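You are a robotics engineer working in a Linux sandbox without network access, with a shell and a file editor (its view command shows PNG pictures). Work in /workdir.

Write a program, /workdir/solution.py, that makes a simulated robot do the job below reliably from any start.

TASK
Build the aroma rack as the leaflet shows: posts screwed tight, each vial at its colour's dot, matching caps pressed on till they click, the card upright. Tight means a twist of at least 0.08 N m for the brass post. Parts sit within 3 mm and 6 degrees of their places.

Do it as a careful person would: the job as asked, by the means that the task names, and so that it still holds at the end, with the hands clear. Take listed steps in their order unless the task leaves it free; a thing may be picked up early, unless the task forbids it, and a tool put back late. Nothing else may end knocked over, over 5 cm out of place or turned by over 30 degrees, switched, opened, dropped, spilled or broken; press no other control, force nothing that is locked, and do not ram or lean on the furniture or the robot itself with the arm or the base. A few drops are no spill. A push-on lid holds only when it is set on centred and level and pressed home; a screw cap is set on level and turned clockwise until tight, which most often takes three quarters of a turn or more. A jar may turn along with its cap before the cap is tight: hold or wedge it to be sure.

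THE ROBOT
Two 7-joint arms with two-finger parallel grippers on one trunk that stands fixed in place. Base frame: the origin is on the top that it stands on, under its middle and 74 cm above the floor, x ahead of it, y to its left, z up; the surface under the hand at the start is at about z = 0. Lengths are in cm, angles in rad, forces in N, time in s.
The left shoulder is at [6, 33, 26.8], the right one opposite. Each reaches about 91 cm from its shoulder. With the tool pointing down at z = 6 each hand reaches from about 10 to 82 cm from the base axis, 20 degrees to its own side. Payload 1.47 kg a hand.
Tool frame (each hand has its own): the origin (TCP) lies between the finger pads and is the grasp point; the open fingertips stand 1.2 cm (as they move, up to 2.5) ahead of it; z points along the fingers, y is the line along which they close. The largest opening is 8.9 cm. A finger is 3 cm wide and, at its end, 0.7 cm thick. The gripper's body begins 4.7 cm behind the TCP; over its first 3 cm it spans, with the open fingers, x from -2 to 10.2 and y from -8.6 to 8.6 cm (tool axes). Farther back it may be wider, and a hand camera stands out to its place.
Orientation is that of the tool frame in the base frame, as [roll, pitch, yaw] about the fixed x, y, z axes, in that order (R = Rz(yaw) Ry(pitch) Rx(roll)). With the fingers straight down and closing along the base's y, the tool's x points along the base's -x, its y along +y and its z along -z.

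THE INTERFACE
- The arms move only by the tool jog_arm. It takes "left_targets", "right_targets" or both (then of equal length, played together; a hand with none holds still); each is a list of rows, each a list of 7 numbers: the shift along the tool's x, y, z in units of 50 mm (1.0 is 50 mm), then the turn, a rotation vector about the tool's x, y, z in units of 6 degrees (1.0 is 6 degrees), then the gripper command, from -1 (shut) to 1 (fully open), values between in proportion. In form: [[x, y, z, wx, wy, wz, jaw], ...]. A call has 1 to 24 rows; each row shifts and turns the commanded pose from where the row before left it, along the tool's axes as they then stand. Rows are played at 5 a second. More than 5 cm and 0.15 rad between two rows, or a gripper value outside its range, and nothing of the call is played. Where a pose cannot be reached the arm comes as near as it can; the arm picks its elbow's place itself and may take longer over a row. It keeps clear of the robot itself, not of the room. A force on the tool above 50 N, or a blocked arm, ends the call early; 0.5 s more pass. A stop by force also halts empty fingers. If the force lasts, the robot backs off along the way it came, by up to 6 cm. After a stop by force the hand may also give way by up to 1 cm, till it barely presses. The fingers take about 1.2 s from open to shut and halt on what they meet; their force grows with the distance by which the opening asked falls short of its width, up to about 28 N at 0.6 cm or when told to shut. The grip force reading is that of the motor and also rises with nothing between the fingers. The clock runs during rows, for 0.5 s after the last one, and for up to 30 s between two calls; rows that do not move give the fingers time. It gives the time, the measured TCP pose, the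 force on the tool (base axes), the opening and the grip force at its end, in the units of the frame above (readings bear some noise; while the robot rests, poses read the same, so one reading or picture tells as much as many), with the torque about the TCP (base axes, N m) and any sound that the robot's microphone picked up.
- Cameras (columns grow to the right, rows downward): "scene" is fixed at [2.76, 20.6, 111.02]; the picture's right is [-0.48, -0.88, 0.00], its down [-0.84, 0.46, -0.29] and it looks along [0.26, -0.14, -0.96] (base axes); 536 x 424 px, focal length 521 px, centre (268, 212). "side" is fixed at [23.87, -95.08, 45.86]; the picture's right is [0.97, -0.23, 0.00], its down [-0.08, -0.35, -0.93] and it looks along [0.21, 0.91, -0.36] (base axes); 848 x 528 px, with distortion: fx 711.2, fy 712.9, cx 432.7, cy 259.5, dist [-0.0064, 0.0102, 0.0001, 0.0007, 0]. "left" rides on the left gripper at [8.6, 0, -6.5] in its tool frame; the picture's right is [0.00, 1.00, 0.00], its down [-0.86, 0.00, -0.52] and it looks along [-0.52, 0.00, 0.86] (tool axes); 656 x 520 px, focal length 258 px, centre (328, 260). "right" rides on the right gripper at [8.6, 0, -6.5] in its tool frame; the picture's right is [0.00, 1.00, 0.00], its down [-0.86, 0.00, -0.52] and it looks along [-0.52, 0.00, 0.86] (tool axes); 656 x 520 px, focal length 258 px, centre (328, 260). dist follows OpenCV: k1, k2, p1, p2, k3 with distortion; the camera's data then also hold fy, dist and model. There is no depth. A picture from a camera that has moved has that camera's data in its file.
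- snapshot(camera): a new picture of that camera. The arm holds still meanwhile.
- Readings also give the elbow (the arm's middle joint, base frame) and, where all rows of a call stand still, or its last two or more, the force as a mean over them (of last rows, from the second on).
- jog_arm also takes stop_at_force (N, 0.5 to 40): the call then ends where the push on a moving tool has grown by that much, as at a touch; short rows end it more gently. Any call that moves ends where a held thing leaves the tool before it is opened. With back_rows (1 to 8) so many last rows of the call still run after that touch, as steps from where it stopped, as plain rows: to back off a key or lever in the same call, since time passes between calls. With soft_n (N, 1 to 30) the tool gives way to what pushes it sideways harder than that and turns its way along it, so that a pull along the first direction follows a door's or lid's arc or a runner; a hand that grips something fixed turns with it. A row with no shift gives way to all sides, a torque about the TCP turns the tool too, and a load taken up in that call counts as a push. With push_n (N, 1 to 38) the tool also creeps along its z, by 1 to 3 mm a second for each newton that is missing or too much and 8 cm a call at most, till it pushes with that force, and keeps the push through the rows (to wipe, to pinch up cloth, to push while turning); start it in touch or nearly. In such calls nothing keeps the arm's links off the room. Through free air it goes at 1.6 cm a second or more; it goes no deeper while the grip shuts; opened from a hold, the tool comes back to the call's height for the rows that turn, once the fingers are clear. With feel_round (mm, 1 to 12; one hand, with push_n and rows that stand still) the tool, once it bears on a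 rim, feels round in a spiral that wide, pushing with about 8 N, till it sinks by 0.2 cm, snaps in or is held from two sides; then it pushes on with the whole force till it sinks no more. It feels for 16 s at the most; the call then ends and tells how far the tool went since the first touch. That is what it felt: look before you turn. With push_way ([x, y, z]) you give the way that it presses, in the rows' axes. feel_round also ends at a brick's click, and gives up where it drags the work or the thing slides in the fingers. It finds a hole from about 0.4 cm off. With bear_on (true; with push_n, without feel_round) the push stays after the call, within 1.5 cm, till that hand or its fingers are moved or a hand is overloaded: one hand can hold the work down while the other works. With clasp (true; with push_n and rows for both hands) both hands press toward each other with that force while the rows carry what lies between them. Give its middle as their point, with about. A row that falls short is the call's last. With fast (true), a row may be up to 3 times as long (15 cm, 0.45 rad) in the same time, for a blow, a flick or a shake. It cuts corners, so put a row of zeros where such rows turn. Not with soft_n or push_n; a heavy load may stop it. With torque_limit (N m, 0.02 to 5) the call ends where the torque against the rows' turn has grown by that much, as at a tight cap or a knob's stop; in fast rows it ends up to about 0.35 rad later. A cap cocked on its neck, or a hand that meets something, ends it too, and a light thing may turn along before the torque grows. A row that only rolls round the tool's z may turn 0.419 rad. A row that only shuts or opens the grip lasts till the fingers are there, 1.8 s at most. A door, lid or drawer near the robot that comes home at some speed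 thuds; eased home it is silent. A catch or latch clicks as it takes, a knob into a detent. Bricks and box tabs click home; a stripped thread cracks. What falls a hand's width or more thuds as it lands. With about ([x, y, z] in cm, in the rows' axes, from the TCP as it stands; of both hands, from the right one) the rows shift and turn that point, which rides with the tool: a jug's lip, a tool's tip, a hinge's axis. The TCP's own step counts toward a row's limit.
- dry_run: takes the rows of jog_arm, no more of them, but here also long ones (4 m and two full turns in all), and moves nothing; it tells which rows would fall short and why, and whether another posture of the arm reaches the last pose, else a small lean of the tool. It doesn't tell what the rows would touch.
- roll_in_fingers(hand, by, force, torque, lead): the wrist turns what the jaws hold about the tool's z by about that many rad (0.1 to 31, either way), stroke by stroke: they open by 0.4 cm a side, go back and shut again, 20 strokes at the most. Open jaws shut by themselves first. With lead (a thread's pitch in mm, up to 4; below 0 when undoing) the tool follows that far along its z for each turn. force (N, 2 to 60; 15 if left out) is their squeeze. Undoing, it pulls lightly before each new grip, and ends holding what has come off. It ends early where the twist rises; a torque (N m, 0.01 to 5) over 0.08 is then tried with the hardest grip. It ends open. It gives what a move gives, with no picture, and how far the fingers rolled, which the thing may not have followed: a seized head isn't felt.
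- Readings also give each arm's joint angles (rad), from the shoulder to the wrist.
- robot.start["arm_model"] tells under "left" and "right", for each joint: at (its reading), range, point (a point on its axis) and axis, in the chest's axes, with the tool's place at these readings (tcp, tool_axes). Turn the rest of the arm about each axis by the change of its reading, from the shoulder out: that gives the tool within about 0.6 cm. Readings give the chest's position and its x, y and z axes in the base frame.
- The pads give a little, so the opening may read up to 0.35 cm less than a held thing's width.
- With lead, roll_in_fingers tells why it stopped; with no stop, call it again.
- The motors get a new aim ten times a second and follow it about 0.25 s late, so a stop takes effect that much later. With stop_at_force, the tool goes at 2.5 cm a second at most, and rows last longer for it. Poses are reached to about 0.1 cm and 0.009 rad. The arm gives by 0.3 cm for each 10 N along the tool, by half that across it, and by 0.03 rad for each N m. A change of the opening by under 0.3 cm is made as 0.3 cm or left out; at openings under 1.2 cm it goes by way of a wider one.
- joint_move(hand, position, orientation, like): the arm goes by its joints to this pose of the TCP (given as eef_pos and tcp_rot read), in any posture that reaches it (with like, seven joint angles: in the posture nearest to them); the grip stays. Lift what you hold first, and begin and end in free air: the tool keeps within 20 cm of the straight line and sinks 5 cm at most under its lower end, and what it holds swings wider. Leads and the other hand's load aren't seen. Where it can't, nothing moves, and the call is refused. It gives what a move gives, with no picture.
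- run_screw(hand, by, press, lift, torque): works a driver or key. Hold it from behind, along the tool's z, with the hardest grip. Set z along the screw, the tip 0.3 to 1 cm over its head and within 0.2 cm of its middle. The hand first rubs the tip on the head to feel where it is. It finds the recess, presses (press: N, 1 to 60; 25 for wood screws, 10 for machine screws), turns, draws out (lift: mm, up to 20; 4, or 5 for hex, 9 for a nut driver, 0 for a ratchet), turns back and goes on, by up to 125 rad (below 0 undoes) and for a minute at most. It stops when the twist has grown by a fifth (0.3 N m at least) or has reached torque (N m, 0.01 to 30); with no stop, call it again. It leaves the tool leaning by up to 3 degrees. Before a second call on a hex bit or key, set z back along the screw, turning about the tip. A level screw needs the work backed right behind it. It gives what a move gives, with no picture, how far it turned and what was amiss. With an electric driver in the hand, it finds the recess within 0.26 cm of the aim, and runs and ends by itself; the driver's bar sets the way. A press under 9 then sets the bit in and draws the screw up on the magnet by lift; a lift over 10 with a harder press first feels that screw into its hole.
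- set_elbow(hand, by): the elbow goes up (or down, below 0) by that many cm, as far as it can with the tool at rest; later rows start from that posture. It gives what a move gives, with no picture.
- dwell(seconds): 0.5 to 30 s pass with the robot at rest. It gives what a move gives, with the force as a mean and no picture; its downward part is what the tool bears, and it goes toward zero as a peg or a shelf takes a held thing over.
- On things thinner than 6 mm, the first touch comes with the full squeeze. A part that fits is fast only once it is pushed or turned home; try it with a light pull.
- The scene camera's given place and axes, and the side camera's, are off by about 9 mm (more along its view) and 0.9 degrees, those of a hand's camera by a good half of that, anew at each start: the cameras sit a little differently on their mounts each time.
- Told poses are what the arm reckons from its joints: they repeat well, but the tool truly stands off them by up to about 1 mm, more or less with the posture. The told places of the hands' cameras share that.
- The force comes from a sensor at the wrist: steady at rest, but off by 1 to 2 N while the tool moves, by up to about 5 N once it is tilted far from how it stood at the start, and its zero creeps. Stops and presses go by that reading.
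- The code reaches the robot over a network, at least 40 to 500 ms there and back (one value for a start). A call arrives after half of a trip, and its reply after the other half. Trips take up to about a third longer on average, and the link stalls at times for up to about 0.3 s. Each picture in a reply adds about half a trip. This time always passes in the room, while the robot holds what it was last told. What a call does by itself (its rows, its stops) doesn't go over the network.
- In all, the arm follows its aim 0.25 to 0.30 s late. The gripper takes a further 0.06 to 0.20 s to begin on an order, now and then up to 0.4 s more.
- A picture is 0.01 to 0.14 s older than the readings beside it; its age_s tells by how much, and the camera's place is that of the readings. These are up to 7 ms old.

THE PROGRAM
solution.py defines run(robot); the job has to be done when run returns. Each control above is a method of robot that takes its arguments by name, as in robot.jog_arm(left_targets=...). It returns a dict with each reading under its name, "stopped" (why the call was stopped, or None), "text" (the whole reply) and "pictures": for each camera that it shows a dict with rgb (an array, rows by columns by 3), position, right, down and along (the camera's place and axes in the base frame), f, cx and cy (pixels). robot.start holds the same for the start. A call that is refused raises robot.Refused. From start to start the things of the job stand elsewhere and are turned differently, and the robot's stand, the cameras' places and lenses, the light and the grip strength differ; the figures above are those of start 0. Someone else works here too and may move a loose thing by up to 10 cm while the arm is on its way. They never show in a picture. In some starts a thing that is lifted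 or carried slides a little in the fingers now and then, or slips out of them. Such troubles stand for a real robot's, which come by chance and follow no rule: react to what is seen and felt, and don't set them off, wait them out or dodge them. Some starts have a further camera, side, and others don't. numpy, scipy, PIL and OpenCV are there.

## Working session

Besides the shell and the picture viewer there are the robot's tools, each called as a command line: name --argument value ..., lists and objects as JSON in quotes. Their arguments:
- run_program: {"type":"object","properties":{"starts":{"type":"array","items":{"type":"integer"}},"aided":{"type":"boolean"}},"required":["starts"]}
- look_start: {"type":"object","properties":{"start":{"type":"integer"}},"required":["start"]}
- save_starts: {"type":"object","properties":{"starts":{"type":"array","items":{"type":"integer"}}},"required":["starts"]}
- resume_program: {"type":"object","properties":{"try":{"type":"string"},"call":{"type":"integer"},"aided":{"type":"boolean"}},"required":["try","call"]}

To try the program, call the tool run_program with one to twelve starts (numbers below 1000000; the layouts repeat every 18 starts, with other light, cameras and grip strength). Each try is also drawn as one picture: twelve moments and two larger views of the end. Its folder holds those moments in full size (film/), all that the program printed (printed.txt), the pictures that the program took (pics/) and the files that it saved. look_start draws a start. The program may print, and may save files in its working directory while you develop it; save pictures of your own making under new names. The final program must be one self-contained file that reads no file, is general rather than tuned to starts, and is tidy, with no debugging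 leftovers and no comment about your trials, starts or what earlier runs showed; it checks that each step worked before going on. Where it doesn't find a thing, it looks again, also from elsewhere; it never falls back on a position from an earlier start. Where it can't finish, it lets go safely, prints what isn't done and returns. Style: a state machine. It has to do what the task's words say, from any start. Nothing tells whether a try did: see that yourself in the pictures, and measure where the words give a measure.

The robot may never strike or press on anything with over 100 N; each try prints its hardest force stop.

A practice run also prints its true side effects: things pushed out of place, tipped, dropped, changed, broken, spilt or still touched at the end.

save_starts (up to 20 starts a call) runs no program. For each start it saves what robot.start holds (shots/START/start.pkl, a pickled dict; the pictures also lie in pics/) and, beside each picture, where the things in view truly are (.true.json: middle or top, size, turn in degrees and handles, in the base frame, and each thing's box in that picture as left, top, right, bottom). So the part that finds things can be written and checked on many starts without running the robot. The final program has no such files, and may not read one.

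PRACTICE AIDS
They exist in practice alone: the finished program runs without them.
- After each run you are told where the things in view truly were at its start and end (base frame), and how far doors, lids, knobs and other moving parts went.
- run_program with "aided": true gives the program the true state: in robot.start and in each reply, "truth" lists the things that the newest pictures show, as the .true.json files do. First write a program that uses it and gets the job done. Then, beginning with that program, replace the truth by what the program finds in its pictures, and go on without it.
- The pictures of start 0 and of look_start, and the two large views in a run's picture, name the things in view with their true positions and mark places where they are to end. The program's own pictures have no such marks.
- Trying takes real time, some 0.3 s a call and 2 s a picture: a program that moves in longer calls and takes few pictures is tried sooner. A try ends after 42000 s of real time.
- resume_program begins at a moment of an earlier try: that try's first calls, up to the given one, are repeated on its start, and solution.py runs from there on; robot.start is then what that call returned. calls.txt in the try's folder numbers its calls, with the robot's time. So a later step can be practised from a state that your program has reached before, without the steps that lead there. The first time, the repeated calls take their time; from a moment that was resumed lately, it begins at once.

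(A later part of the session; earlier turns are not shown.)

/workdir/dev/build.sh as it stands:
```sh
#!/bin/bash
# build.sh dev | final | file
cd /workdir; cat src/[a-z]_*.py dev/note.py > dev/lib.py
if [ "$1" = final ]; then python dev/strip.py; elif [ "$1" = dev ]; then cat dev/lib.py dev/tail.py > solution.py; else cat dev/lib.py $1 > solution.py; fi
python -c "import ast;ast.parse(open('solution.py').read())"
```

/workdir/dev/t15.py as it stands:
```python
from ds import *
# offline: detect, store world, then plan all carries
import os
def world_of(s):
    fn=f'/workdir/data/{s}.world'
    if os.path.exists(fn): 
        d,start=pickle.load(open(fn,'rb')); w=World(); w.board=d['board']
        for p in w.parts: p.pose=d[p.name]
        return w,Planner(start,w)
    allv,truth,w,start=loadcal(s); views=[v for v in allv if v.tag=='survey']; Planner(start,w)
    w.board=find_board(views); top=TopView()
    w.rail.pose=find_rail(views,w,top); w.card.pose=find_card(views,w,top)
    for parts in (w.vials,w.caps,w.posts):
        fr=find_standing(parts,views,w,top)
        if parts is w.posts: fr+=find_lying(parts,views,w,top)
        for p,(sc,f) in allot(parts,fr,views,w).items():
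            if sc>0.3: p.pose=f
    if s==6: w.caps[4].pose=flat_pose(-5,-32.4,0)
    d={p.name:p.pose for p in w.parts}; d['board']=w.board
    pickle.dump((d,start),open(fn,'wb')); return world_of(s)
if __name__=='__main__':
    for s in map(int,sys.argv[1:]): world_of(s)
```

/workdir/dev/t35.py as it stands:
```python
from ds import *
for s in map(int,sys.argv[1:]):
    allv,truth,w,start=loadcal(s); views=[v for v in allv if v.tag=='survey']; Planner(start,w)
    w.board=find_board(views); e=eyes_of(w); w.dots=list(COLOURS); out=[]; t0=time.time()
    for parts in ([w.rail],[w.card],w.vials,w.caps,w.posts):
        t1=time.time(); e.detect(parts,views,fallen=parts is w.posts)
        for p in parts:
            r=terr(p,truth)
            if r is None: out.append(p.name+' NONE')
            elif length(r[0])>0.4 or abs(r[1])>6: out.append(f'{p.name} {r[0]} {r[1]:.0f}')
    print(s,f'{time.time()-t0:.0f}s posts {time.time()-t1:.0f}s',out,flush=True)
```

```bash
cd /workdir; for r in runs/041_*; do echo == $r; grep -E "DROP|PLAN|TROUBLE|grip|verify|REVISIT|END|gauged|PUSH" $r/log.txt | cut -c1-200; done
```

```text
== runs/041_start396
[13 1093s p2] DROP move 0.3 z 19 [35.61 -4.19 21.16] [{'name': 'key card', 'centre': [40.6, -4.4, 1.0], 'size': [7.0, 0.3, 9.0], 'yaw': -46.0, 'tilt': 90, 'foot_top_z': [0.9, 1.2]}] 
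[19 1101s p4] PLAN card seat right 1.44 0.00 0.27 6.00 
[28 1117s p6] grip 6.98 27.90 [-0.31 -1.28  2.24] 
[37 1134s p9] gauged -0.04 right joints allow a turn about the tool's z of: [5.411, -0.873] 
[45 1145s p11] verify 0.84 [ 0.02 -0.   -0.22] | err [-0.04 -0.01 -0.23] tilt 1 est 0.7
[53 1158s p13] END 
```

```bash
cd /workdir/dev; ./build.sh dev; (timeout 560 python t35.py 0 2 4 6 8 10 12 14 16 > /tmp/a.txt 2>&1 &) ; timeout 560 python t24.py 0 3 5 7 8 11 13 15 17 > /tmp/b.txt 2>&1; sleep 20; cat /tmp/a.txt /tmp/b.txt
```

```text
0 22s posts 7s []
2 32s posts 9s ['post 1 [0.04 0.02 0.41] 0']
4 28s posts 14s []
6 26s posts 12s ['black cap NONE']
0 perched r2.0 [32.26 15.91] base l1.5 pp:r0.7>r0.5 pp:l1.0 rr:l0.6 rv:l0.6 yv:l0.8 gv:l0.5 pv:l1.3 bv:l0.5 rc:l0.8 yc:l0.8 gc:r0.8 pc:l0.8 bc:l0.8 cc:l1.2 7 s
3 perched r4.2 [40.71 18.23] base r2.4 pp:l2.4>r0.5 pp:r0.5 rr:l0.6 rv:r0.5 yv:l1.2 gv:l0.5 pv:r1.4 bv:l0.6 rc:l0.9 yc:l0.8 gc:l0.8 pc:l0.8 bc:l1.3>r0.8 cc:r0.6 26 s
5 base - pp:l1.7>l0.8>r0.5 pp:r0.6>l0.7>l0.6 rr:r0.6 rv:r0.5 yv:r0.6 gv:l0.6 pv:r0.8 bv:l0.6 rc:r1.6 yc:l0.8 gc:r0.8 pc:r0.8 bc:l1.4>r0.8 cc:r1.3 16 s
7 base l2.3 pp:r1.9>l1.0>l0.5 pp:l2.9>r0.9>l0.6 rr:l0.6 rv:r0.5 yv:r0.5 gv:r0.5 pv:r0.5 bv:r0.5 rc:r0.9 yc:r0.8 gc:r0.8 pc:r0.8 bc:r2.1>l0.8 cc:r1.0 18 s
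8 base r3.2 pp:r3.6>l1.0>l0.5 pp:r2.5>l1.0>r0.6 rr:r0.6 rv:r0.5 yv:l1.2 gv:l0.5 pv:r1.4 bv:l0.6 rc:l0.8 yc:l0.8 gc:l0.8 pc:r0.8 bc:l1.3>l0.8 cc:l1.3 16 s
11 perched r2.0 [39.7  13.25] base r2.4 pp:l1.2>l0.5 pp:r0.5 rr:r1.2 rv:l0.5 yv:r0.5 gv:l0.5 pv:r0.5 bv:l0.5 rc:l0.8 yc:l0.8 gc:r0.8 pc:r0.8 bc:l0.8 cc:r0.6 10 s
13 base r3.8 pp:r1.0>l0.5 pp:r4.0>r2.7>l0.5 rr:r0.6 rv:r0.5 yv:r0.5 gv:l0.5 pv:r0.5 bv:l0.5 rc:l0.8 yc:l0.8 gc:r0.8 pc:r0.8 bc:r1.8 cc:r1.1 11 s
15 perched r0.8 [35.72 23.22] base r1.1 pp:r0.5 pp:r0.7>r0.6 rr:r0.5 rv:l0.5 yv:l0.7 gv:l0.5 pv:l1.2 bv:l0.5 rc:l0.8 yc:r0.8 gc:l0.8 pc:l0.8 bc:l0.8 cc:r0.9 4 s
17 perched r2.4 [36.64 -1.86] base - pp:l0.9>r0.5 pp:l1.9>r0.5 rr:r0.6 rv:r0.5 yv:l1.2 gv:r0.5 pv:r1.4 bv:l0.6 rc:l0.9 yc:l0.8 gc:l0.8 pc:l0.8 bc:l1.4>r0.8 cc:r0.7 10 s
```

```bash
cd /workdir; cat src/b_arm.py src/d_plan.py src/e_body.py; cat dev/strip.py
```

```text
# ---------------------------------------------------------------------------------------------
# The robot's body: kinematics and covering spheres
# ---------------------------------------------------------------------------------------------

OPEN = 8.9
# Spheres of the right arm's links with all joints at zero, from its foot: link, x, y, z, radius.
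# The left arm is its mirror image.
LINK_SPHERES = np.array([
    (1, 0, 0.5, 20, 4.9), (1, 0, 1.0, 26.8, 5.4), (2, 0, 5.0, 26.8, 5.2),
    (2, 0, 9.3, 26.3, 5.2), (2, 0, 9.3, 32.5, 4.8), (2, 0, 9.0, 38.5, 5.0), (2, 0, 4.5, 38.5, 4.9),
    (2, 0, 0, 39, 4.9), (2, 0, 0, 45, 4.7), (3, 1.5, -0.5, 50.5, 4.8), (3, 5.25, 0, 56.1, 5.0),
    (4, 5.25, -4.5, 56.1, 4.8), (4, 5.25, -9, 56.1, 4.8), (4, 1.5, -9, 61, 4.5),
    (4, -2.5, -8.5, 66, 4.6), (4, -2.5, -4.5, 66.5, 4.5), (4, -2.5, 0, 67, 4.6),
    (4, -2.5, 0, 72.5, 4.3), (5, -2.5, -0.5, 77.5, 4.4), (5, -2.5, -5, 81.5, 3.6),
    (5, -2.5, -8.5, 85.5, 3.4), (5, -2.5, -8.5, 90.3, 4.2), (6, -2.5, -4, 90.3, 4.2),
    (6, -2.5, 0.5, 90.3, 4.3), (6, -6.5, 0, 89.5, 4.2), (6, -10.1, 0, 88.5, 4.4),
    (6, -10.1, 0, 94, 4.2), (6, -10.1, 0, 97.5, 4.2)], float)
FOOT_RADIUS, COLUMN_RADIUS = 6.4, 4.9


def reach_of_tips(opening):
    """How far the fingertips stand ahead of the TCP: they swing on 5.5 cm links."""
    return math.sqrt(5.5 ** 2 - (opening / 2 - 0.89) ** 2) - 3.01


def hand_spheres(opening):
    """Spheres (x, y, z, radius) that cover gripper and camera in the tool frame."""
    tip, pad = reach_of_tips(opening), opening / 2
    finger = [(x, pad + 0.32, tip - back, 0.33) for x in np.linspace(-1.2, 1.2, 5)
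              for back in (0.33, 0.8, 1.3)]
    finger += [(x, pad + y, tip - 0.05, 0.05) for x in (-1.45, 1.45) for y in (0.05, 0.6)]
    finger += [(x, pad + 1.1, tip - 1.65, 0.15) for x in (-1.4, -0.5, 0.5, 1.4)]
    finger += [(x, pad + 0.62, tip - back, 0.65) for x in (-0.95, 0, 0.95) for back in (2.1, 3, 3.9)]
    finger += [(0, pad + 1.3, tip - 5.2, 1.4), (0, pad + 2.9, tip - 6.3, 1.2),
               (0, pad + 3.9, tip - 7.2, 1.1)]
    spheres = finger + [(x, -y, z, r) for x, y, z, r in finger]
    spheres += [(x, y, -6.1, 1.5) for x in (-1.2, 1.2) for y in (-3.7, -1.25, 1.25, 3.7)]
    spheres += [(0, y, z, 3.7) for y in (-1.7, 1.7) for z in (-9.5, -13)]
    spheres += [(8.8, y, -6.9, 1.9) for y in (-0.6, 0.6)] + [(6.6, 0, -8.4, 1.0), (4.6, 0, -9.8, 1.0)]
    return np.array(spheres)


class Arm:
    """Kinematics of one arm; every method takes a batch of postures or poses."""

    def __init__(self, model, chest):
        self.zero = np.array(model["at"], float)
        self.low, self.high = np.array(model["range"], float).T
        self.point = np.array(model["point"], float) + chest
        self.axis = unit(model["axis"])
        axes = Rotation.from_matrix(np.array(model["tool_axes"], float).T).as_matrix()
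        self.tcp = pose(np.array(model["tcp"], float) + chest, axes)
        self.cross = np.array([np.cross(axis, -np.eye(3)) for axis in self.axis])
        links = self.links(np.zeros((1, 7)))[0]
        self.point = np.array([apply(f, p) for f, p in zip(links, self.point)])
        self.axis = np.array([f[:3, :3] @ a for f, a in zip(links, self.axis)])
        self.cross = np.array([np.cross(axis, -np.eye(3)) for axis in self.axis])
        self.tcp, self.zero = links[7] @ self.tcp, np.zeros(7)
        self.foot = self.point[0] * (1, 1, 0)
        self.sense = float(np.sign(self.axis[0, 2]))
        self.wrist_sense = float(np.sign(self.axis[6] @ self.tcp[:3, 2]))
        self.link_of = LINK_SPHERES[:, 0].astype(int)
        self.centres = LINK_SPHERES[:, 1:4] * (1, self.sense, 1) + self.foot

    def links(self, postures):
        """How each link has moved from the zero posture, the fixed foot first."""
        angles = (np.asarray(postures, float) - self.zero)[..., None, None]
        turns = np.eye(3) + np.sin(angles) * self.cross + (1 - np.cos(angles)) * (self.cross @ self.cross)
        steps = np.zeros(turns.shape[:2] + (4, 4))
        steps[..., :3, :3], steps[..., 3, 3] = turns, 1
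        steps[..., :3, 3] = self.point - (turns @ self.point[:, :, None])[..., 0]
        frames = [np.broadcast_to(np.eye(4), steps[:, 0].shape)]
        for joint in range(7):
            frames.append(frames[-1] @ steps[:, joint])
        return np.stack(frames, 1)

    def tool(self, postures):
        return self.links(postures)[:, 7] @ self.tcp

    def spheres(self, postures):
        """The links' spheres (x, y, z, radius) in the base frame."""
        frames = self.links(postures)[:, self.link_of]
        centres = (frames[..., :3, :3] @ self.centres[:, :, None])[..., 0] + frames[..., :3, 3]
        radii = np.broadcast_to(LINK_SPHERES[:, 4:], centres.shape[:2] + (1,))
        return np.concatenate([centres, radii], -1)

    def guess(self, targets):
        """Elbow-up postures that point the arm at the targets with the wrist rolled to suit."""
        wrists = targets[:, :3, 3] - 22 * targets[:, :3, 2] - self.foot
        bearing = np.arctan2(wrists[:, 1], wrists[:, 0])
        postures = np.tile([0, -0.2, 0, 2.2, 0, 1.1, 0], (len(targets), 1))
        postures[:, 0] = bearing * self.sense
        upright = self.tool(postures)
        step = np.swapaxes(upright[:, :3, :3], 1, 2) @ targets[:, :3, :3]
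        roll = np.arctan2(step[:, 1, 0] - step[:, 0, 1], step[:, 0, 0] + step[:, 1, 1])
        postures[:, 6] = roll * self.wrist_sense
        return np.clip(postures, self.low + 0.1, self.high - 0.1)

    def solve(self, targets, seeds, rounds=30, margin=0.06, settle=0.0):
        """Damped least squares from the seeds; gives the postures and which of them arrived."""
        postures = np.array(np.broadcast_to(seeds, (len(targets), 7)), float)
        low, high = self.low + margin, self.high - margin
        for count in range(rounds + 1):
            frames = self.links(postures)
            tools = frames[:, 7] @ self.tcp
            spin = Rotation.from_matrix(targets[:, :3, :3] @ np.swapaxes(tools[:, :3, :3], 1, 2))
            error = np.hstack([(targets[:, :3, 3] - tools[:, :3, 3]) / 30, spin.as_rotvec()])
            size = np.linalg.norm(error, axis=1)
            if count == rounds or (size.max() < 2e-4 and not settle):
                return postures, size < 3e-3
            axes = (frames[:, :7, :3, :3] @ self.axis[:, :, None])[..., 0]
            points = (frames[:, :7, :3, :3] @ self.point[:, :, None])[..., 0] + frames[:, :7, :3, 3]
            levers = np.cross(axes, tools[:, None, :3, 3] - points) / 30
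            jacobian = np.concatenate([levers, axes], -1)
            push = (jacobian @ error[:, :, None])[..., 0]
            jacobian *= ~(((postures <= low) & (push < 0)) | ((postures >= high) & (push > 0)))[..., None]
            normal = np.swapaxes(jacobian, 1, 2) @ jacobian
            normal += (1e-4 + 0.05 * size ** 2)[:, None, None] * np.eye(6)
            drift = np.zeros_like(postures)
            if count < rounds - 5:
                drift[:, 2] = -settle * postures[:, 2]
            error -= (drift[:, None] @ jacobian)[:, 0]
            step = drift + (jacobian @ np.linalg.solve(normal, error[:, :, None]))[..., 0]
            step /= np.maximum(1, np.abs(step).max(1, keepdims=True) / 0.5)
            postures = np.clip(postures + step, low, high)


# ---------------------------------------------------------------------------------------------
# Planning
# ---------------------------------------------------------------------------------------------

PARKED = np.array([1.6, 0.2, -1.7, 0.7, 0.0, 1.7, 0.0])
SINGULAR, JOINT_WEIGHTS, MOST_LEGS = 0.15, (1, 1, 1, 1, 0.7, 0.7, 0.4), 1500
POSTURE_STYLES = ((0, 0, 0), (0.9, -0.8, 0), (-0.9, 0.8, 0), (0, 0, 1.3), (0, 0, -1.3))


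class Trouble(Exception):
    """A step did not go as planned; the state machine decides what to do about it."""


class NoWay(Trouble):
    """An arm cannot get where it should; it has not moved against anything."""


class Lost(Trouble):
    """A part is not where it was thought to be."""

    def __init__(self, part, why):
        super().__init__(f"the {part.name} {why}")
        self.part = part


class Hopeless(Trouble):
    """Trying again would not help."""


class Planner:
    """Finds postures and ways that keep an arm, its hand and its load clear of everything."""

    def __init__(self, start, world):
        chest = np.array(start["chest position"], float)
        self.arms = {hand: Arm(start["arm_model"][hand], chest) for hand in HANDS}
        self.world, self.columns = world, []
        for arm in self.arms.values():
            x, y, _ = arm.foot
            world.feet += [cylinder(FOOT_RADIUS + 0.1, 1.4, x, y), box((6, 6.4, 5), x - 6.7, y, 1.2)]
            self.columns.append(cylinder(COLUMN_RADIUS, 20, x, y))
        world.frame += self.columns
        self.random = np.random.default_rng(0)
        posture, arm = np.array([start["left_joint angles"]], float), self.arms["left"]
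        spheres = np.vstack([arm.spheres(posture)[0], place_spheres(arm.tool(posture)[0], hand_spheres(OPEN))])
        world.least_y = max(world.least_y, (spheres[:, 1] + spheres[:, 3]).max() - 58.9)

    def hand_gaps(self, tools, opening, without=()):
        """The hand's gaps to the ground and to everything else that stands still."""
        spheres = place_spheres(tools, hand_spheres(opening))
        others = np.minimum(clearance(self.world.things(without), spheres, 2.0),
                            clearance(self.world.frame + self.world.room(), spheres, 3.0) - 0.7)
        return clearance(self.world.ground(), spheres, 2.0), others

    def arm_gap(self, hand, postures, opening, other=PARKED):
        """What is left of the margins between the arm and the robot, the room and the things."""
        arm, other_arm = self.arms[hand], self.arms[OTHER[hand]]
        links = arm.spheres(postures)
        gripper = hand_spheres(opening)
        gripper = np.vstack([gripper[gripper[:, 3] > 0.6], (0, 0, 1, 1.8)])
        wrist, gripper = links[:, arm.link_of >= 5], place_spheres(arm.tool(postures), gripper)
        far = np.concatenate([wrist, gripper], 1)
        moving = np.concatenate([links[:, (arm.link_of > 1) & (arm.link_of < 5)], far], 1)
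        opposite = np.vstack([other_arm.spheres(other[None])[0],
                              apply(other_arm.tool(other[None])[0], [(3, 0, -5)]).ravel().tolist() + [10]])

        def least(a, b):
            apart = np.linalg.norm(a[:, :, None, :3] - b[:, None, :, :3], axis=-1)
            return (apart - a[:, :, None, 3] - b[:, None, :, 3]).min((1, 2))

        return np.min([
            clearance(self.world.room(), moving) - 1.5,
            clearance(self.world.ground() + self.world.things(), links[:, arm.link_of >= 3]) - 1.5,
            clearance(self.columns, wrist) - 3.9, clearance(self.columns, gripper) - 2.6,
            clearance(MAST, moving) - 1.5, least(far, links[:, arm.link_of <= 2]) - 2.6,
            least(moving, opposite[None]) - 3.2], 0)

    def postures(self, hand, ways, opening):
        """Follows each way (a row of tool poses) with the arm: the first posture and its cost."""
        arm = self.arms[hand]
        best, costs = np.zeros((len(ways), 7)), np.full(len(ways), np.inf)
        for style in POSTURE_STYLES:
            todo = np.flatnonzero(costs > 1.0)
            if not len(todo):
                break
            seeds = arm.guess(ways[todo, 0])
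            seeds[:, [0, 2, 4]] += style
            first, good = arm.solve(ways[todo, 0], seeds, 24, 0.14, 0.0 if any(style) else 0.3)
            chain = [first]
            for step in range(1, ways.shape[1]):
                posture, arrived = arm.solve(ways[todo, step], chain[-1], 8, 0.03)
                good &= arrived & (np.abs(posture - chain[-1]).max(1) < 0.6)
                chain.append(posture)
            if not good.any():
                continue
            todo, chain = todo[good], np.stack(chain, 1)[good]
            free = self.arm_gap(hand, chain.reshape(-1, 7), opening).reshape(len(todo), -1).min(1)
            slack = np.minimum(chain - arm.low, arm.high - chain).min(1)
            cost = (3 * np.maximum(0, 0.25 - slack).sum(1) + 2 * np.maximum(0, 0.6 - slack[:, 6])
                    + 0.3 * np.abs(chain[:, 0, 2]) + 0.15 * np.abs(chain[:, 0, 4])
                    + 2 * np.maximum(0, 0.25 - np.abs(chain[:, :, 5]).min(1))
                    + 0.3 * np.maximum(0, 3 - free) + 3 * (free < 0.55))
            cost[free < 0] = np.inf
            better = cost < costs[todo]
            best[todo[better]], costs[todo[better]] = chain[better, 0], cost[better]
        return best, costs

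    def travel_gap(self, hand, postures, opening, load, other):
        """What is left of the wider margins that hold while the arm travels."""
        spheres, without = hand_spheres(opening), ()
        if load is not None:
            part, in_hand = load
            spheres, without = np.vstack([spheres, place_spheres(in_hand, COVERS[part.kind])]), (part,)
        spheres = place_spheres(self.arms[hand].tool(postures), spheres)
        solids = self.world.ground() + self.world.things(without) + self.world.frame + self.world.room()
        return np.minimum(clearance(solids, spheres, 3.0) - 2.5,
                          self.arm_gap(hand, postures, opening, other) - 1.5)

    def is_free(self, hand, a, b, *state):
        """Whether a straight joint move keeps the margins that its ends have, or leads out of a tight spot."""
        shares = np.linspace(0, 1, 3 + int(np.abs(b - a).max() / 0.04))
        line = a + shares[:, None] * (b - a)
        needed = max(min(*self.travel_gap(hand, np.array([a, b]), *state), 0) - 0.3, -2.4)
        for postures in (line[::6], line):
            gaps = self.travel_gap(hand, postures, *state)
            if (gaps < np.minimum(needed, np.maximum.accumulate(gaps) - 0.05)).any():
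                return False
        return True

    def route(self, hand, start, goal, trail, *state):
        """Postures to pass on straight joint moves from start to goal; the trail is how the arm came to the start."""
        nodes, checked = np.array([start, goal]), {}

        def is_free(leg):
            if leg not in checked:
                checked[leg] = self.is_free(hand, *nodes[list(leg)], *state)
            return checked[leg]

        if is_free((0, 1)):
            return self.split(hand, nodes)
        for extra in self.stopovers(hand, nodes, trail, *state):
            nodes = np.vstack([nodes, extra])
            spans = np.abs((nodes - nodes[:, None]) * JOINT_WEIGHTS).max(-1) + 0.5
            while len(checked) < MOST_LEGS:
                spans[tuple(zip(*(leg for leg, free in checked.items() if not free)))] = np.inf
                before, chain = dijkstra(spans, indices=0, return_predecessors=True)[1], [1]
                while chain[0] > 0:
                    chain.insert(0, before[chain[0]])
                if chain[0] < 0:
                    break
                if all(map(is_free, sorted(zip(chain, chain[1:]), key=min))):
                    return self.split(hand, nodes[chain])
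        raise NoWay(f"the {hand} arm has no free way")

    def stopovers(self, hand, ends, trail, *state):
        """Batches of free postures: first along the trail and above the ends, then ever wider around the line."""
        arm, least = self.arms[hand], min(self.travel_gap(hand, ends, *state).min(), 0)
        tools = np.array([shifted(tool, shift) for tool in arm.tool(ends) for shift in (
            6 * EZ, 14 * EZ, 12 * EZ + 10 * EX, 10 * unit(tool[:3, 3] - arm.foot) + 5 * EZ)])
        postures, tightest = np.vstack([arm.solve(tools, np.repeat(ends, 4, 0), 10, 0.15)[0], *trail[-3:]]), -2.0
        for spread in (0.25, 0.4, 0.55, 0.7, 0.85) * 4:
            free = self.travel_gap(hand, postures, *state) > max(least, tightest) - 0.05
            yield postures[free & (np.abs(postures[:, [1, 5]]).min(1) > SINGULAR)]
            postures = ends[0] + self.random.random((16, 1)) * (ends[1] - ends[0])
            postures += self.random.normal(0, spread, postures.shape)
            postures[::2, 2] = 0.5 - postures[::2, 0]
            postures, tightest = np.clip(postures, arm.low + 0.2, arm.high - 0.2), -0.6

    def split(self, hand, postures):
        """Halves each leg until the tool keeps close to a straight line on it."""
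        result = []
        for a, b in zip(postures, postures[1:]):
            shares = np.linspace(0, 1, 13)[:, None]
            places = self.arms[hand].tool(a + shares * (b - a))[:, :3, 3]
            off_line = np.linalg.norm(places - places[0] - shares * (places[-1] - places[0]), axis=1).max()
            sinking = min(places[0, 2], places[-1, 2]) - places[:, 2].min()
            middles = a + shares[[6, 5, 7, 4, 8]] * (b - a)
            middle = middles[np.argmax(np.minimum(np.abs(middles[:, 1]), SINGULAR))]
            result += self.split(hand, [a, middle, b]) if off_line > 16 or sinking > 3.5 else [b]
        return result


# ---------------------------------------------------------------------------------------------
# Moving
# ---------------------------------------------------------------------------------------------

ROW_SHIFT, ROW_TURN, ROW_TIME, CALL_ROWS = 5.0, 6 * DEG, 0.2, 24


class Body:
    """The robot's controls in terms of poses, with its readings and what each hand holds."""

    def __init__(self, robot, planner):
        self.robot, self.planner = robot, planner
        self.reading, self.heard = robot.start, []
        self.aim = {hand: self.tool(hand) for hand in HANDS}
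        self.jaw = {hand: OPEN for hand in HANDS}
        self.load = {hand: None for hand in HANDS}
        self.retreat = {hand: None for hand in HANDS}
        self.trail = {hand: [] for hand in HANDS}

    def tool(self, hand):
        rotation = Rotation.from_euler("xyz", self.reading[hand + "_tcp_rot"]).as_matrix()
        return pose(self.reading[hand + "_eef_pos"], rotation)

    def posture(self, hand):
        return np.array(self.reading[hand + "_joint angles"], float)

    def opening(self, hand):
        return self.reading[hand + "_gripper_width"]

    def force(self, hand):
        return np.array(self.reading.get(hand + "_mean force", self.reading[hand + "_contact_force"]), float)

    def call(self, control, **arguments):
        try:
            self.reading = getattr(self.robot, control)(**arguments)
        except self.robot.Refused as refusal:
            raise NoWay(f"{control} was refused: {refusal}") from None
        self.heard += [line for line in self.reading["text"].splitlines() if line.startswith("heard")]
        return self.reading

    def rest(self, seconds=0.5):
        self.call("dwell", seconds=seconds)

    def take_aim(self, hand):
        """Takes the measured pose for the commanded one; right for a hand that nothing pushes."""
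        self.aim[hand] = self.tool(hand)

    def row(self, hand, start, end):
        step = inverse(start) @ end
        jaw = float(np.clip(2 * self.jaw[hand] / OPEN - 1, -1, 1))
        return [*(step[:3, 3] / ROW_SHIFT).tolist(), *(turn_vector(step[:3, :3]) / ROW_TURN).tolist(), jaw]

    def still_rows(self, hand, count):
        return [self.row(hand, np.eye(4), np.eye(4))] * count

    def move(self, hand, *targets, speed=12.0, settle=1, **options):
        """Straight lines through the targets; tells whether they were all played."""
        poses = [self.aim[hand]]
        for target in targets:
            start = poses[-1]
            distance, angle = gap(start, target)
            count = max(1, math.ceil(distance / (speed * ROW_TIME)), math.ceil(angle / min(0.14, speed / 60)))
            poses += [between(start, target, (step + 1) / count) for step in range(count)]
        rows = [self.row(hand, a, b) for a, b in zip(poses, poses[1:])] + self.still_rows(hand, settle)
        for first in range(0, len(rows), CALL_ROWS):
            reply = self.call("jog_arm", **{hand + "_targets": rows[first:first + CALL_ROWS]}, **options)
            if reply["stopped"] or "out of reach" in reply["text"]:
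                self.take_aim(hand)
                return False
        self.aim[hand] = poses[-1]
        return True

    def go(self, hand, *targets, **options):
        """A move through free air, which has to arrive."""
        if not self.move(hand, *targets, **options):
            raise Trouble(f"the {hand} hand was stopped: {self.reading['stopped'] or 'out of reach'}")
        distance, angle = gap(self.tool(hand), self.aim[hand])
        if distance > 0.25 or angle > 0.02:
            self.take_aim(hand)

    def set_jaw(self, hand, opening):
        self.jaw[hand] = opening
        self.call("jog_arm", **{hand + "_targets": self.still_rows(hand, 2)})
        return self.opening(hand)

    def back_off(self, hand):
        """Rises straight up to where the hand began its way down among the things."""
        top, self.retreat[hand] = self.retreat[hand], None
        if top is not None:
            self.go(hand, shifted(self.aim[hand], max(0.0, top[2, 3] - self.aim[hand][2, 3]) * EZ), speed=8)

    def swing(self, hand, posture, target=None, halvings=2):
        """One joint move; where the robot refuses it, it is tried in two halves."""
        tool = self.planner.arms[hand].tool(posture[None])[0] if target is None else target
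        angles = Rotation.from_matrix(tool[:3, :3]).as_euler("xyz")
        try:
            reply = self.call("joint_move", hand=hand, position=tool[:3, 3].tolist(),
                              orientation=angles.tolist(), like=posture.tolist())
        except NoWay:
            if not halvings:
                raise
            self.swing(hand, (self.posture(hand) + posture) / 2, None, halvings - 1)
            return self.swing(hand, posture, target, halvings - 1)
        self.aim[hand] = tool
        if reply["stopped"] or gap(self.tool(hand), tool)[0] > 0.5:
            self.take_aim(hand)
            raise Trouble(f"the {hand} arm was stopped: {reply['stopped']}")

    def travel(self, hand, goal, target=None):
        """Brings the arm into the goal posture by joint moves, each checked from where it starts."""
        planner, route = self.planner, []
        self.back_off(hand)
        state = max(self.opening(hand), 1.0), self.load[hand], self.posture(OTHER[hand])
        for _ in range(12):
            if not route or not planner.is_free(hand, self.posture(hand), route[0], *state):
                route = planner.route(hand, self.posture(hand), goal, self.trail[hand], *state)
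            posture = route.pop(0)
            self.trail[hand].append(self.posture(hand))
            self.swing(hand, posture, None if route else target)
            if not route:
                return
        raise NoWay(f"the {hand} arm does not get into its posture")

    def is_parked(self, hand):
        return self.tool(hand)[2, 3] > 55

    def park(self, hand):
        if not self.is_parked(hand):
            self.travel(hand, PARKED)

    def reach(self, hand, target, posture, opening=None):
        """Parks the other arm and brings the tool to the target in the given posture, with that opening."""
        self.park(OTHER[hand])
        if opening is not None and opening < self.jaw[hand]:
            self.back_off(hand)
            self.set_jaw(hand, opening)
        self.travel(hand, posture, target)
        if opening is not None:
            self.set_jaw(hand, opening)

import ast, glob, re
text = ''.join(open(f).read() for f in sorted(glob.glob('/workdir/src/[a-z]_*.py')))
drop = set()
def is_note(e):
    return isinstance(e, ast.Call) and getattr(e.func, 'id', '') == 'note' or isinstance(e, ast.IfExp) and is_note(e.body)
for node in ast.walk(ast.parse(text)):
    if isinstance(node, ast.Expr) and is_note(node.value):
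        drop |= set(range(node.lineno, node.end_lineno + 1))
text = ''.join(l for i, l in enumerate(text.splitlines(True), 1) if i not in drop)
text = text.replace('except NoWay as trouble:\n                continue', 'except NoWay:\n                continue')
text = text.replace('score, frame = self.fitter.measure(', 'score, _ = self.fitter.measure(')
text = re.sub(r'\n{2,}(# -{20,}\n# [^\n]*\n# -{20,})', r'\n\n\n\1', text)
assert 'note(' not in text and 'sound(' not in text
open('/workdir/solution.py', 'w').write(text)
```

```bash
sleep 120; cat /tmp/a.txt; cd /workdir; dev/build.sh dev; cat dev/tail.py; cat dev/tro.sh
```

```text
0 22s posts 7s []
2 32s posts 9s ['post 1 [0.04 0.02 0.41] 0']
4 28s posts 14s []
6 26s posts 12s ['black cap NONE']
8 24s posts 9s []
10 23s posts 9s []
12 32s posts 10s ['post 1 [-0.03  0.27  0.31] -2']
14 23s posts 9s []
16 23s posts 9s []

def run(robot):
    job = Job(Spy(robot)); TRUTH['eyes'] = job.eyes
    job.run(); note('END')
#!/bin/bash
for d in /workdir/runs/$1*; do echo "== $(basename $d)"; grep -aE "TROUBLE|doubt|visit|touched|REVISIT|PUSH|detect|guided|lowered \(\([^0]|lowered.*0\.[12]\)" $d/log.txt | grep -v "has slipped" | sed -e 's/np.float64//g; s/; the commanded.*//; s/was stopped: stopped[^:]*:/:/; s/  */ /g' | cut -c1-130 | head -${2:-14}; done
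```

run_program --starts '[416,418,420,422,424,426,428,430]' --aided true

```text
start 416: the program ran to its end; ended at 1079 s after 562 calls; force stops 0; side effects: none; picture: runs/042_start416/film.png
truly, at the start (base frame, cm): aroma rack base middle [20.4, 2.2, 2.6], turned -90.0 degrees; holed rail middle [42.2, -9.0, 1.4], turned 178.0 degrees; cherry vial middle [28.2, 27.2, 5.8], turned -90.0 degrees; lemon vial middle [25.2, 34.2, 5.8], turned -90.0 degrees; mint vial middle [35.2, 27.2, 5.8], turned -90.0 degrees; violet vial middle [18.2, 34.2, 5.8], turned -90.0 degrees; pepper vial middle [32.2, 34.2, 5.8], turned -90.0 degrees; key card middle [40.2, -25.8, 5.4], turned -90.0 degrees; brass post middle [12.4, 23.0, 0.8], turned -87.0 degrees; brass post middle [16.3, -24.1, 1.7], turned -144.0 degrees; red vial cap middle [25.2, -29.8, 1.8], turned -90.0 degrees; yellow vial cap middle [27.6, -24.3, 1.8], turned 103.0 degrees; green vial cap middle [37.0, -27.5, 1.8], turned -33.0 degrees; purple vial cap middle [34.7, -22.8, 1.8], turned -90.0 degrees; black vial cap middle [23.3, -34.0, 1.8], turned 88.0 degrees; beige work board middle [30.7, 2.2, 1.6], turned -90.0 degrees
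truly, at the end (base frame, cm): aroma rack base middle [20.3, 2.3, 2.6], turned -90.0 degrees; holed rail middle [20.7, 6.3, 7.8], turned -90.0 degrees; cherry vial middle [20.6, 15.1, 7.0], turned 79.0 degrees; lemon vial middle [20.6, 10.7, 7.0], turned 75.0 degrees; mint vial middle [20.6, 6.4, 7.0], turned 65.0 degrees; violet vial middle [20.7, 2.0, 7.0], turned -32.0 degrees; pepper vial middle [20.7, -2.5, 7.0], turned -165.0 degrees; key card middle [20.6, -12.0, 7.6], turned -90.0 degrees; brass post middle [20.6, -6.3, 5.9], turned 21.0 degrees; brass post middle [20.6, 18.9, 5.9], turned 84.0 degrees; red vial cap middle [20.6, 15.1, 11.6], turned 61.0 degrees; yellow vial cap middle [20.6, 10.7, 11.6], turned 118.0 degrees; green vial cap middle [20.6, 6.4, 11.6], turned 87.0 degrees; purple vial cap middle [20.7, 2.0, 11.6], turned -105.0 degrees; black vial cap middle [20.7, -2.5, 11.6], turned 133.0 degrees
The aroma rack is built.

start 418: the program ran to its end; ended at 1299 s after 598 calls; force stops 0; side effects: none; picture: runs/042_start418/film.png
truly, at the start (base frame, cm): aroma rack base middle [18.9, -3.2, 2.6], turned -89.0 degrees; holed rail middle [35.4, 5.8, 1.4], turned -107.0 degrees; cherry vial middle [31.8, 22.6, 5.8], turned -89.0 degrees; lemon vial middle [28.7, 29.6, 5.8], turned -89.0 degrees; mint vial middle [38.8, 22.8, 5.8], turned -89.0 degrees; violet vial middle [21.7, 29.5, 5.8], turned -89.0 degrees; pepper vial middle [35.7, 29.7, 5.8], turned -89.0 degrees; key card middle [44.8, -30.1, 5.4], turned -89.0 degrees; brass post middle [19.8, 19.3, 1.7], turned -130.0 degrees; brass post middle [23.2, -29.2, 1.7], turned -53.0 degrees; red vial cap middle [28.9, -37.9, 1.8], turned 83.0 degrees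; yellow vial cap middle [31.9, -20.6, 1.8], turned -105.0 degrees; green vial cap middle [41.4, -33.5, 1.8], turned -13.0 degrees; purple vial cap middle [39.3, -27.2, 1.8], turned -89.0 degrees; black vial cap middle [22.9, -34.5, 1.8], turned -89.0 degrees; beige work board middle [34.8, -2.3, 1.6], turned -89.0 degrees
truly, at the end (base frame, cm): aroma rack base middle [23.9, -2.5, 2.6], turned -89.0 degrees; holed rail middle [24.2, 1.5, 7.8], turned -89.0 degrees; cherry vial middle [24.1, 10.3, 7.0], turned -54.0 degrees; lemon vial middle [24.2, 5.9, 7.0], turned 34.0 degrees; mint vial middle [24.2, 1.6, 7.0], turned -103.0 degrees; violet vial middle [24.3, -2.8, 7.0], turned -73.0 degrees; pepper vial middle [24.4, -7.2, 7.0], turned -74.0 degrees; key card middle [24.4, -16.8, 7.6], turned -89.0 degrees; brass post middle [24.3, -11.1, 5.9], turned 73.0 degrees; red vial cap middle [24.1, 10.3, 11.6], turned -157.0 degrees; yellow vial cap middle [24.2, 5.9, 11.6], turned -43.0 degrees; green vial cap middle [24.2, 1.6, 11.6], turned 107.0 degrees; purple vial cap middle [24.3, -2.8, 11.6], turned -103.0 degrees; black vial cap middle [24.4, -7.2, 11.6], turned -28.0 degrees
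The aroma rack is built.

start 420: the program ran to its end; ended at 1647 s after 816 calls; force stops 0; side effects: none; picture: runs/042_start420/film.png
truly, at the start (base frame, cm): aroma rack base middle [12.0, -1.0, 2.4], turned -92.0 degrees; holed rail middle [45.8, -5.0, 1.3], turned -160.0 degrees; cherry vial middle [26.8, 18.1, 5.8], turned -89.0 degrees; lemon vial middle [23.6, 25.1, 5.8], turned -89.0 degrees; mint vial middle [33.8, 18.3, 5.8], turned -89.0 degrees; violet vial middle [16.6, 25.0, 5.8], turned -89.0 degrees; pepper vial middle [30.6, 25.2, 5.8], turned -89.0 degrees; key card middle [39.7, -34.6, 5.4], turned -89.0 degrees; brass post middle [19.3, 18.0, 3.7], turned -89.0 degrees; brass post middle [22.6, -33.9, 1.7], turned 136.0 degrees; red vial cap middle [25.2, -43.6, 1.8], turned -53.0 degrees; yellow vial cap middle [26.1, -25.9, 1.8], turned 0.0 degrees; green vial cap middle [33.6, -41.6, 1.8], turned 127.0 degrees; purple vial cap middle [34.1, -31.7, 1.8], turned -89.0 degrees; black vial cap middle [-5.0, -32.4, 0.9], turned -50.0 degrees; aroma rack leaflet middle [57.7, -46.8, 13.3], turned -90.0 degrees
truly, at the end (base frame, cm): aroma rack base middle [25.1, -5.7, 2.6], turned -107.0 degrees; holed rail middle [26.6, -2.0, 7.8], turned -107.0 degrees; cherry vial middle [29.1, 6.5, 7.0], turned -29.0 degrees; lemon vial middle [27.8, 2.3, 7.0], turned -119.0 degrees; mint vial middle [26.5, -1.9, 7.0], turned 150.0 degrees; violet vial middle [25.2, -6.1, 7.0], turned 31.0 degrees; pepper vial middle [23.9, -10.3, 7.0], turned -95.0 degrees; key card middle [21.3, -19.5, 7.6], turned -107.0 degrees; brass post middle [22.9, -14.0, 5.9], turned 171.0 degrees; brass post middle [30.1, 10.1, 5.9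], turned -50.0 degrees; red vial cap middle [29.1, 6.5, 11.6], turned 171.0 degrees; yellow vial cap middle [27.8, 2.3, 11.6], turned -30.0 degrees; green vial cap middle [26.5, -1.9, 11.6], turned -53.0 degrees; purple vial cap middle [25.2, -6.1, 11.6], turned -74.0 degrees; black vial cap middle [23.9, -10.3, 11.6], turned 167.0 degrees
The aroma rack is built.

start 422: the program ran to its end; ended at 1867 s after 886 calls; force stops 0; side effects: none; picture: runs/042_start422/film.png
truly, at the start (base frame, cm): aroma rack base middle [15.5, 3.7, 2.6], turned 104.0 degrees; holed rail middle [32.9, -4.9, 1.4], turned -77.0 degrees; cherry vial middle [28.2, 27.2, 5.8], turned -90.0 degrees; lemon vial middle [25.2, 34.2, 5.8], turned -90.0 degrees; mint vial middle [35.2, 27.2, 5.8], turned -90.0 degrees; violet vial middle [18.2, 34.2, 5.8], turned -90.0 degrees; pepper vial middle [32.2, 34.2, 5.8], turned -90.0 degrees; key card middle [40.2, -25.8, 5.4], turned -90.0 degrees; brass post middle [18.0, 28.5, 1.7], turned 113.0 degrees; brass post middle [9.6, -23.5, 0.8], turned 3.0 degrees; red vial cap middle [23.1, -33.2, 1.8], turned 174.0 degrees; yellow vial cap middle [26.9, -26.3, 1.8], turned 47.0 degrees; green vial cap middle [32.2, -29.8, 1.8], turned -90.0 degrees; purple vial cap middle [34.7, -22.8, 1.8], turned -90.0 degrees; black vial cap middle [17.2, -28.6, 1.8], turned 1.0 degrees; beige work board middle [30.7, 2.2, 1.6], turned -90.0 degrees
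truly, at the end (base frame, cm): aroma rack base middle [19.8, 2.6, 2.6], turned 90.0 degrees; holed rail middle [19.5, -1.5, 7.8], turned -90.0 degrees; cherry vial middle [19.5, -10.2, 7.0], turned 150.0 degrees; lemon vial middle [19.5, -5.8, 7.0], turned 59.0 degrees; mint vial middle [19.5, -1.4, 7.0], turned -11.0 degrees; violet vial middle [19.5, 3.0, 7.0], turned -135.0 degrees; pepper vial middle [19.5, 7.4, 7.0], turned 135.0 degrees; key card middle [19.7, 16.9, 7.6], turned -90.0 degrees; brass post middle [19.4, -14.0, 5.9], turned 40.0 degrees; brass post middle [19.5, 11.2, 5.9], turned 177.0 degrees; red vial cap middle [19.5, -10.2, 11.6], turned 161.0 degrees; yellow vial cap middle [19.5, -5.8, 11.6], turned -150.0 degrees; green vial cap middle [19.5, -1.4, 11.6], turned 45.0 degrees; purple vial cap middle [19.5, 3.0, 11.6], turned 75.0 degrees; black vial cap middle [19.5, 7.4, 11.6], turned -120.0 degrees
The aroma rack is built.

start 424: the program ran to its end; ended at 1186 s after 611 calls; force stops 0; side effects: none; picture: runs/042_start424/film.png
truly, at the start (base frame, cm): aroma rack base middle [20.4, 2.2, 2.6], turned -90.0 degrees; holed rail middle [43.8, 3.5, 1.4], turned -128.0 degrees; cherry vial middle [28.2, 27.2, 5.8], turned -90.0 degrees; lemon vial middle [25.2, 34.2, 5.8], turned -90.0 degrees; mint vial middle [35.2, 27.2, 5.8], turned -90.0 degrees; violet vial middle [18.2, 34.2, 5.8], turned -90.0 degrees; pepper vial middle [32.2, 34.2, 5.8], turned -90.0 degrees; key card middle [40.2, -25.8, 5.4], turned -90.0 degrees; brass post middle [19.9, 23.8, 1.7], turned 144.0 degrees; brass post middle [18.0, -25.4, 1.7], turned -98.0 degrees; red vial cap middle [22.9, -31.4, 1.8], turned 132.0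 degrees; yellow vial cap middle [28.0, -20.2, 1.8], turned -29.0 degrees; green vial cap middle [34.8, -31.8, 1.8], turned 132.0 degrees; purple vial cap middle [30.5, -25.2, 1.8], turned 90.0 degrees; black vial cap middle [18.2, -29.8, 1.8], turned -90.0 degrees; aroma rack leaflet middle [57.7, -36.8, 13.3], turned -90.0 degrees
truly, at the end (base frame, cm): aroma rack base middle [26.6, 2.4, 2.6], turned -109.0 degrees; holed rail middle [28.2, 6.2, 7.8], turned -109.0 degrees; cherry vial middle [31.1, 14.4, 7.0], turned -170.0 degrees; lemon vial middle [29.7, 10.2, 7.0], turned 57.0 degrees; mint vial middle [28.2, 6.2, 7.0], turned -125.0 degrees; violet vial middle [26.8, 2.0, 7.0], turned -35.0 degrees; pepper vial middle [25.3, -2.1, 7.0], turned 85.0 degrees; key card middle [22.1, -11.1, 7.6], turned -109.0 degrees; brass post middle [32.3, 18.0, 5.9], turned 160.0 degrees; brass post middle [24.0, -5.8, 5.9], turned -94.0 degrees; red vial cap middle [31.1, 14.4, 11.6], turned 53.0 degrees; yellow vial cap middle [29.7, 10.2, 11.6], turned 86.0 degrees; green vial cap middle [28.2, 6.2, 11.6], turned -97.0 degrees; purple vial cap middle [26.8, 2.0, 11.6], turned -80.0 degrees; black vial cap middle [25.3, -2.1, 11.6], turned -155.0 degrees
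The aroma rack is built.

start 426: the program ran to its end; ended at 1220 s after 582 calls; force stops 0; side effects: none; picture: runs/042_start426/film.png
truly, at the start (base frame, cm): aroma rack base middle [19.5, -6.9, 2.6], turned -90.0 degrees; holed rail middle [38.2, -13.7, 1.4], turned 110.0 degrees; cherry vial middle [27.3, 18.1, 5.8], turned -90.0 degrees; lemon vial middle [24.3, 25.1, 5.8], turned -90.0 degrees; mint vial middle [34.3, 18.2, 5.8], turned -90.0 degrees; violet vial middle [17.3, 25.1, 5.8], turned -90.0 degrees; pepper vial middle [31.3, 25.1, 5.8], turned -90.0 degrees; key card middle [39.4, -34.8, 5.4], turned -90.0 degrees; brass post middle [9.8, 13.9, 0.8], turned 61.0 degrees; brass post middle [19.2, -35.0, 1.7], turned -34.0 degrees; red vial cap middle [24.8, -41.5, 1.8], turned -176.0 degrees; yellow vial cap middle [27.1, -23.0, 1.8], turned -81.0 degrees; green vial cap middle [34.7, -40.1, 1.8], turned -2.0 degrees; purple vial cap middle [34.8, -34.5, 1.8], turned 9.0 degrees; black vial cap middle [17.4, -38.9, 1.8], turned -90.0 degrees; aroma rack leaflet middle [57.7, -44.0, 13.3], turned -89.0 degrees
truly, at the end (base frame, cm): aroma rack base middle [19.5, -6.6, 2.6], turned -90.0 degrees; holed rail middle [19.9, -2.6, 7.8], turned 90.0 degrees; cherry vial middle [19.8, 6.2, 7.0], turned -1.0 degrees; lemon vial middle [19.9, 1.7, 7.0], turned 75.0 degrees; mint vial middle [19.8, -2.7, 7.0], turned -2.0 degrees; violet vial middle [19.9, -7.0, 7.0], turned -45.0 degrees; pepper vial middle [19.9, -11.4, 7.0], turned 91.0 degrees; key card middle [19.8, -21.0, 7.6], turned -90.0 degrees; brass post middle [19.8, -15.2, 5.9], turned -120.0 degrees; brass post middle [19.8, 10.0, 5.9], turned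 7.0 degrees; red vial cap middle [19.8, 6.2, 11.6], turned -56.0 degrees; yellow vial cap middle [19.9, 1.7, 11.6], turned 54.0 degrees; green vial cap middle [19.8, -2.7, 11.6], turned 114.0 degrees; purple vial cap middle [19.9, -7.0, 11.6], turned 114.0 degrees; black vial cap middle [19.9, -11.4, 11.6], turned -165.0 degrees
The aroma rack is built.

start 428: the program ran to its end; ended at 1251 s after 619 calls; force stops 0; side effects: none; picture: runs/042_start428/film.png
truly, at the start (base frame, cm): aroma rack base middle [19.3, 1.1, 2.6], turned -90.0 degrees; holed rail middle [34.1, 0.0, 1.4], turned 75.0 degrees; cherry vial middle [27.0, 26.1, 5.8], turned -90.0 degrees; lemon vial middle [24.0, 33.1, 5.8], turned -90.0 degrees; mint vial middle [34.0, 26.1, 5.8], turned -90.0 degrees; violet vial middle [17.0, 33.1, 5.8], turned -90.0 degrees; pepper vial middle [31.0, 33.1, 5.8], turned -90.0 degrees; key card middle [39.2, -26.9, 5.4], turned -90.0 degrees; brass post middle [11.3, 23.4, 1.1], turned -180.0 degrees; brass post middle [16.9, -23.2, 1.7], turned 51.0 degrees; red vial cap middle [22.2, -34.0, 1.8], turned 1.0 degrees; yellow vial cap middle [26.7, -21.5, 1.8], turned 62.0 degrees; green vial cap middle [35.6, -34.4, 1.8], turned -47.0 degrees; purple vial cap middle [35.0, -24.2, 1.8], turned -173.0 degrees; black vial cap middle [18.5, -29.2, 1.8], turned 46.0 degrees; aroma rack leaflet middle [57.4, -36.4, 13.3], turned -89.0 degrees
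truly, at the end (base frame, cm): aroma rack base middle [19.3, 1.0, 2.6], turned -90.0 degrees; holed rail middle [19.6, 4.9, 7.8], turned -90.0 degrees; cherry vial middle [19.6, 13.9, 7.0], turned 30.0 degrees; lemon vial middle [19.5, 9.4, 7.0], turned 180.0 degrees; mint vial middle [19.5, 5.0, 7.0], turned -136.0 degrees; violet vial middle [19.5, 0.6, 7.0], turned -45.0 degrees; pepper vial middle [19.5, -3.8, 7.0], turned -166.0 degrees; key card middle [19.7, -13.3, 7.6], turned -90.0 degrees; brass post middle [19.6, -7.6, 5.9], turned -167.0 degrees; red vial cap middle [19.6, 13.9, 11.6], turned 167.0 degrees; yellow vial cap middle [19.5, 9.4, 11.6], turned 122.0 degrees; green vial cap middle [19.5, 5.0, 11.6], turned 73.0 degrees; purple vial cap middle [19.5, 0.6, 11.6], turned -83.0 degrees; black vial cap middle [19.5, -3.8, 11.6], turned 107.0 degrees
The aroma rack is built.

start 430: the program ran to its end; ended at 1137 s after 596 calls; force stops 0; side effects: none; picture: runs/042_start430/film.png
truly, at the start (base frame, cm): aroma rack base middle [13.9, 4.6, 1.7], turned -89.0 degrees; holed rail middle [44.7, 11.9, 1.4], turned -80.0 degrees; cherry vial middle [33.2, 32.2, 5.8], turned -90.0 degrees; lemon vial middle [30.2, 39.2, 5.8], turned -90.0 degrees; mint vial middle [40.2, 32.2, 5.8], turned -90.0 degrees; violet vial middle [23.2, 39.2, 5.8], turned -90.0 degrees; pepper vial middle [37.2, 39.2, 5.8], turned -90.0 degrees; key card middle [45.2, -20.8, 5.4], turned -90.0 degrees; brass post middle [22.0, 32.0, 1.7], turned 145.0 degrees; brass post middle [27.8, -16.6, 1.7], turned -164.0 degrees; red vial cap middle [30.2, -24.8, 1.8], turned -90.0 degrees; yellow vial cap middle [35.8, -18.5, 1.8], turned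 153.0 degrees; green vial cap middle [38.8, -25.6, 1.8], turned 7.0 degrees; purple vial cap middle [41.2, -15.5, 1.8], turned -21.0 degrees; black vial cap middle [25.5, -23.2, 1.8], turned -165.0 degrees; aroma rack leaflet middle [63.6, -30.2, 13.3], turned -91.0 degrees
truly, at the end (base frame, cm): aroma rack base middle [31.6, 7.1, 2.6], turned -70.0 degrees; holed rail middle [30.6, 10.9, 7.8], turned -70.0 degrees; cherry vial middle [27.6, 19.2, 7.0], turned -86.0 degrees; lemon vial middle [29.1, 15.1, 7.0], turned -160.0 degrees; mint vial middle [30.5, 11.0, 7.0], turned 65.0 degrees; violet vial middle [31.9, 6.9, 7.0], turned 35.0 degrees; pepper vial middle [33.5, 2.8, 7.0], turned 96.0 degrees; key card middle [36.7, -6.3, 7.6], turned -70.0 degrees; brass post middle [34.8, -0.9, 5.9], turned 115.0 degrees; red vial cap middle [27.6, 19.2, 11.6], turned -55.0 degrees; yellow vial cap middle [29.1, 15.1, 11.6], turned -158.0 degrees; green vial cap middle [30.5, 11.0, 11.6], turned -168.0 degrees; purple vial cap middle [31.9, 6.9, 11.6], turned 118.0 degrees; black vial cap middle [33.5, 2.8, 11.6], turned 79.0 degrees
The aroma rack is built.
```

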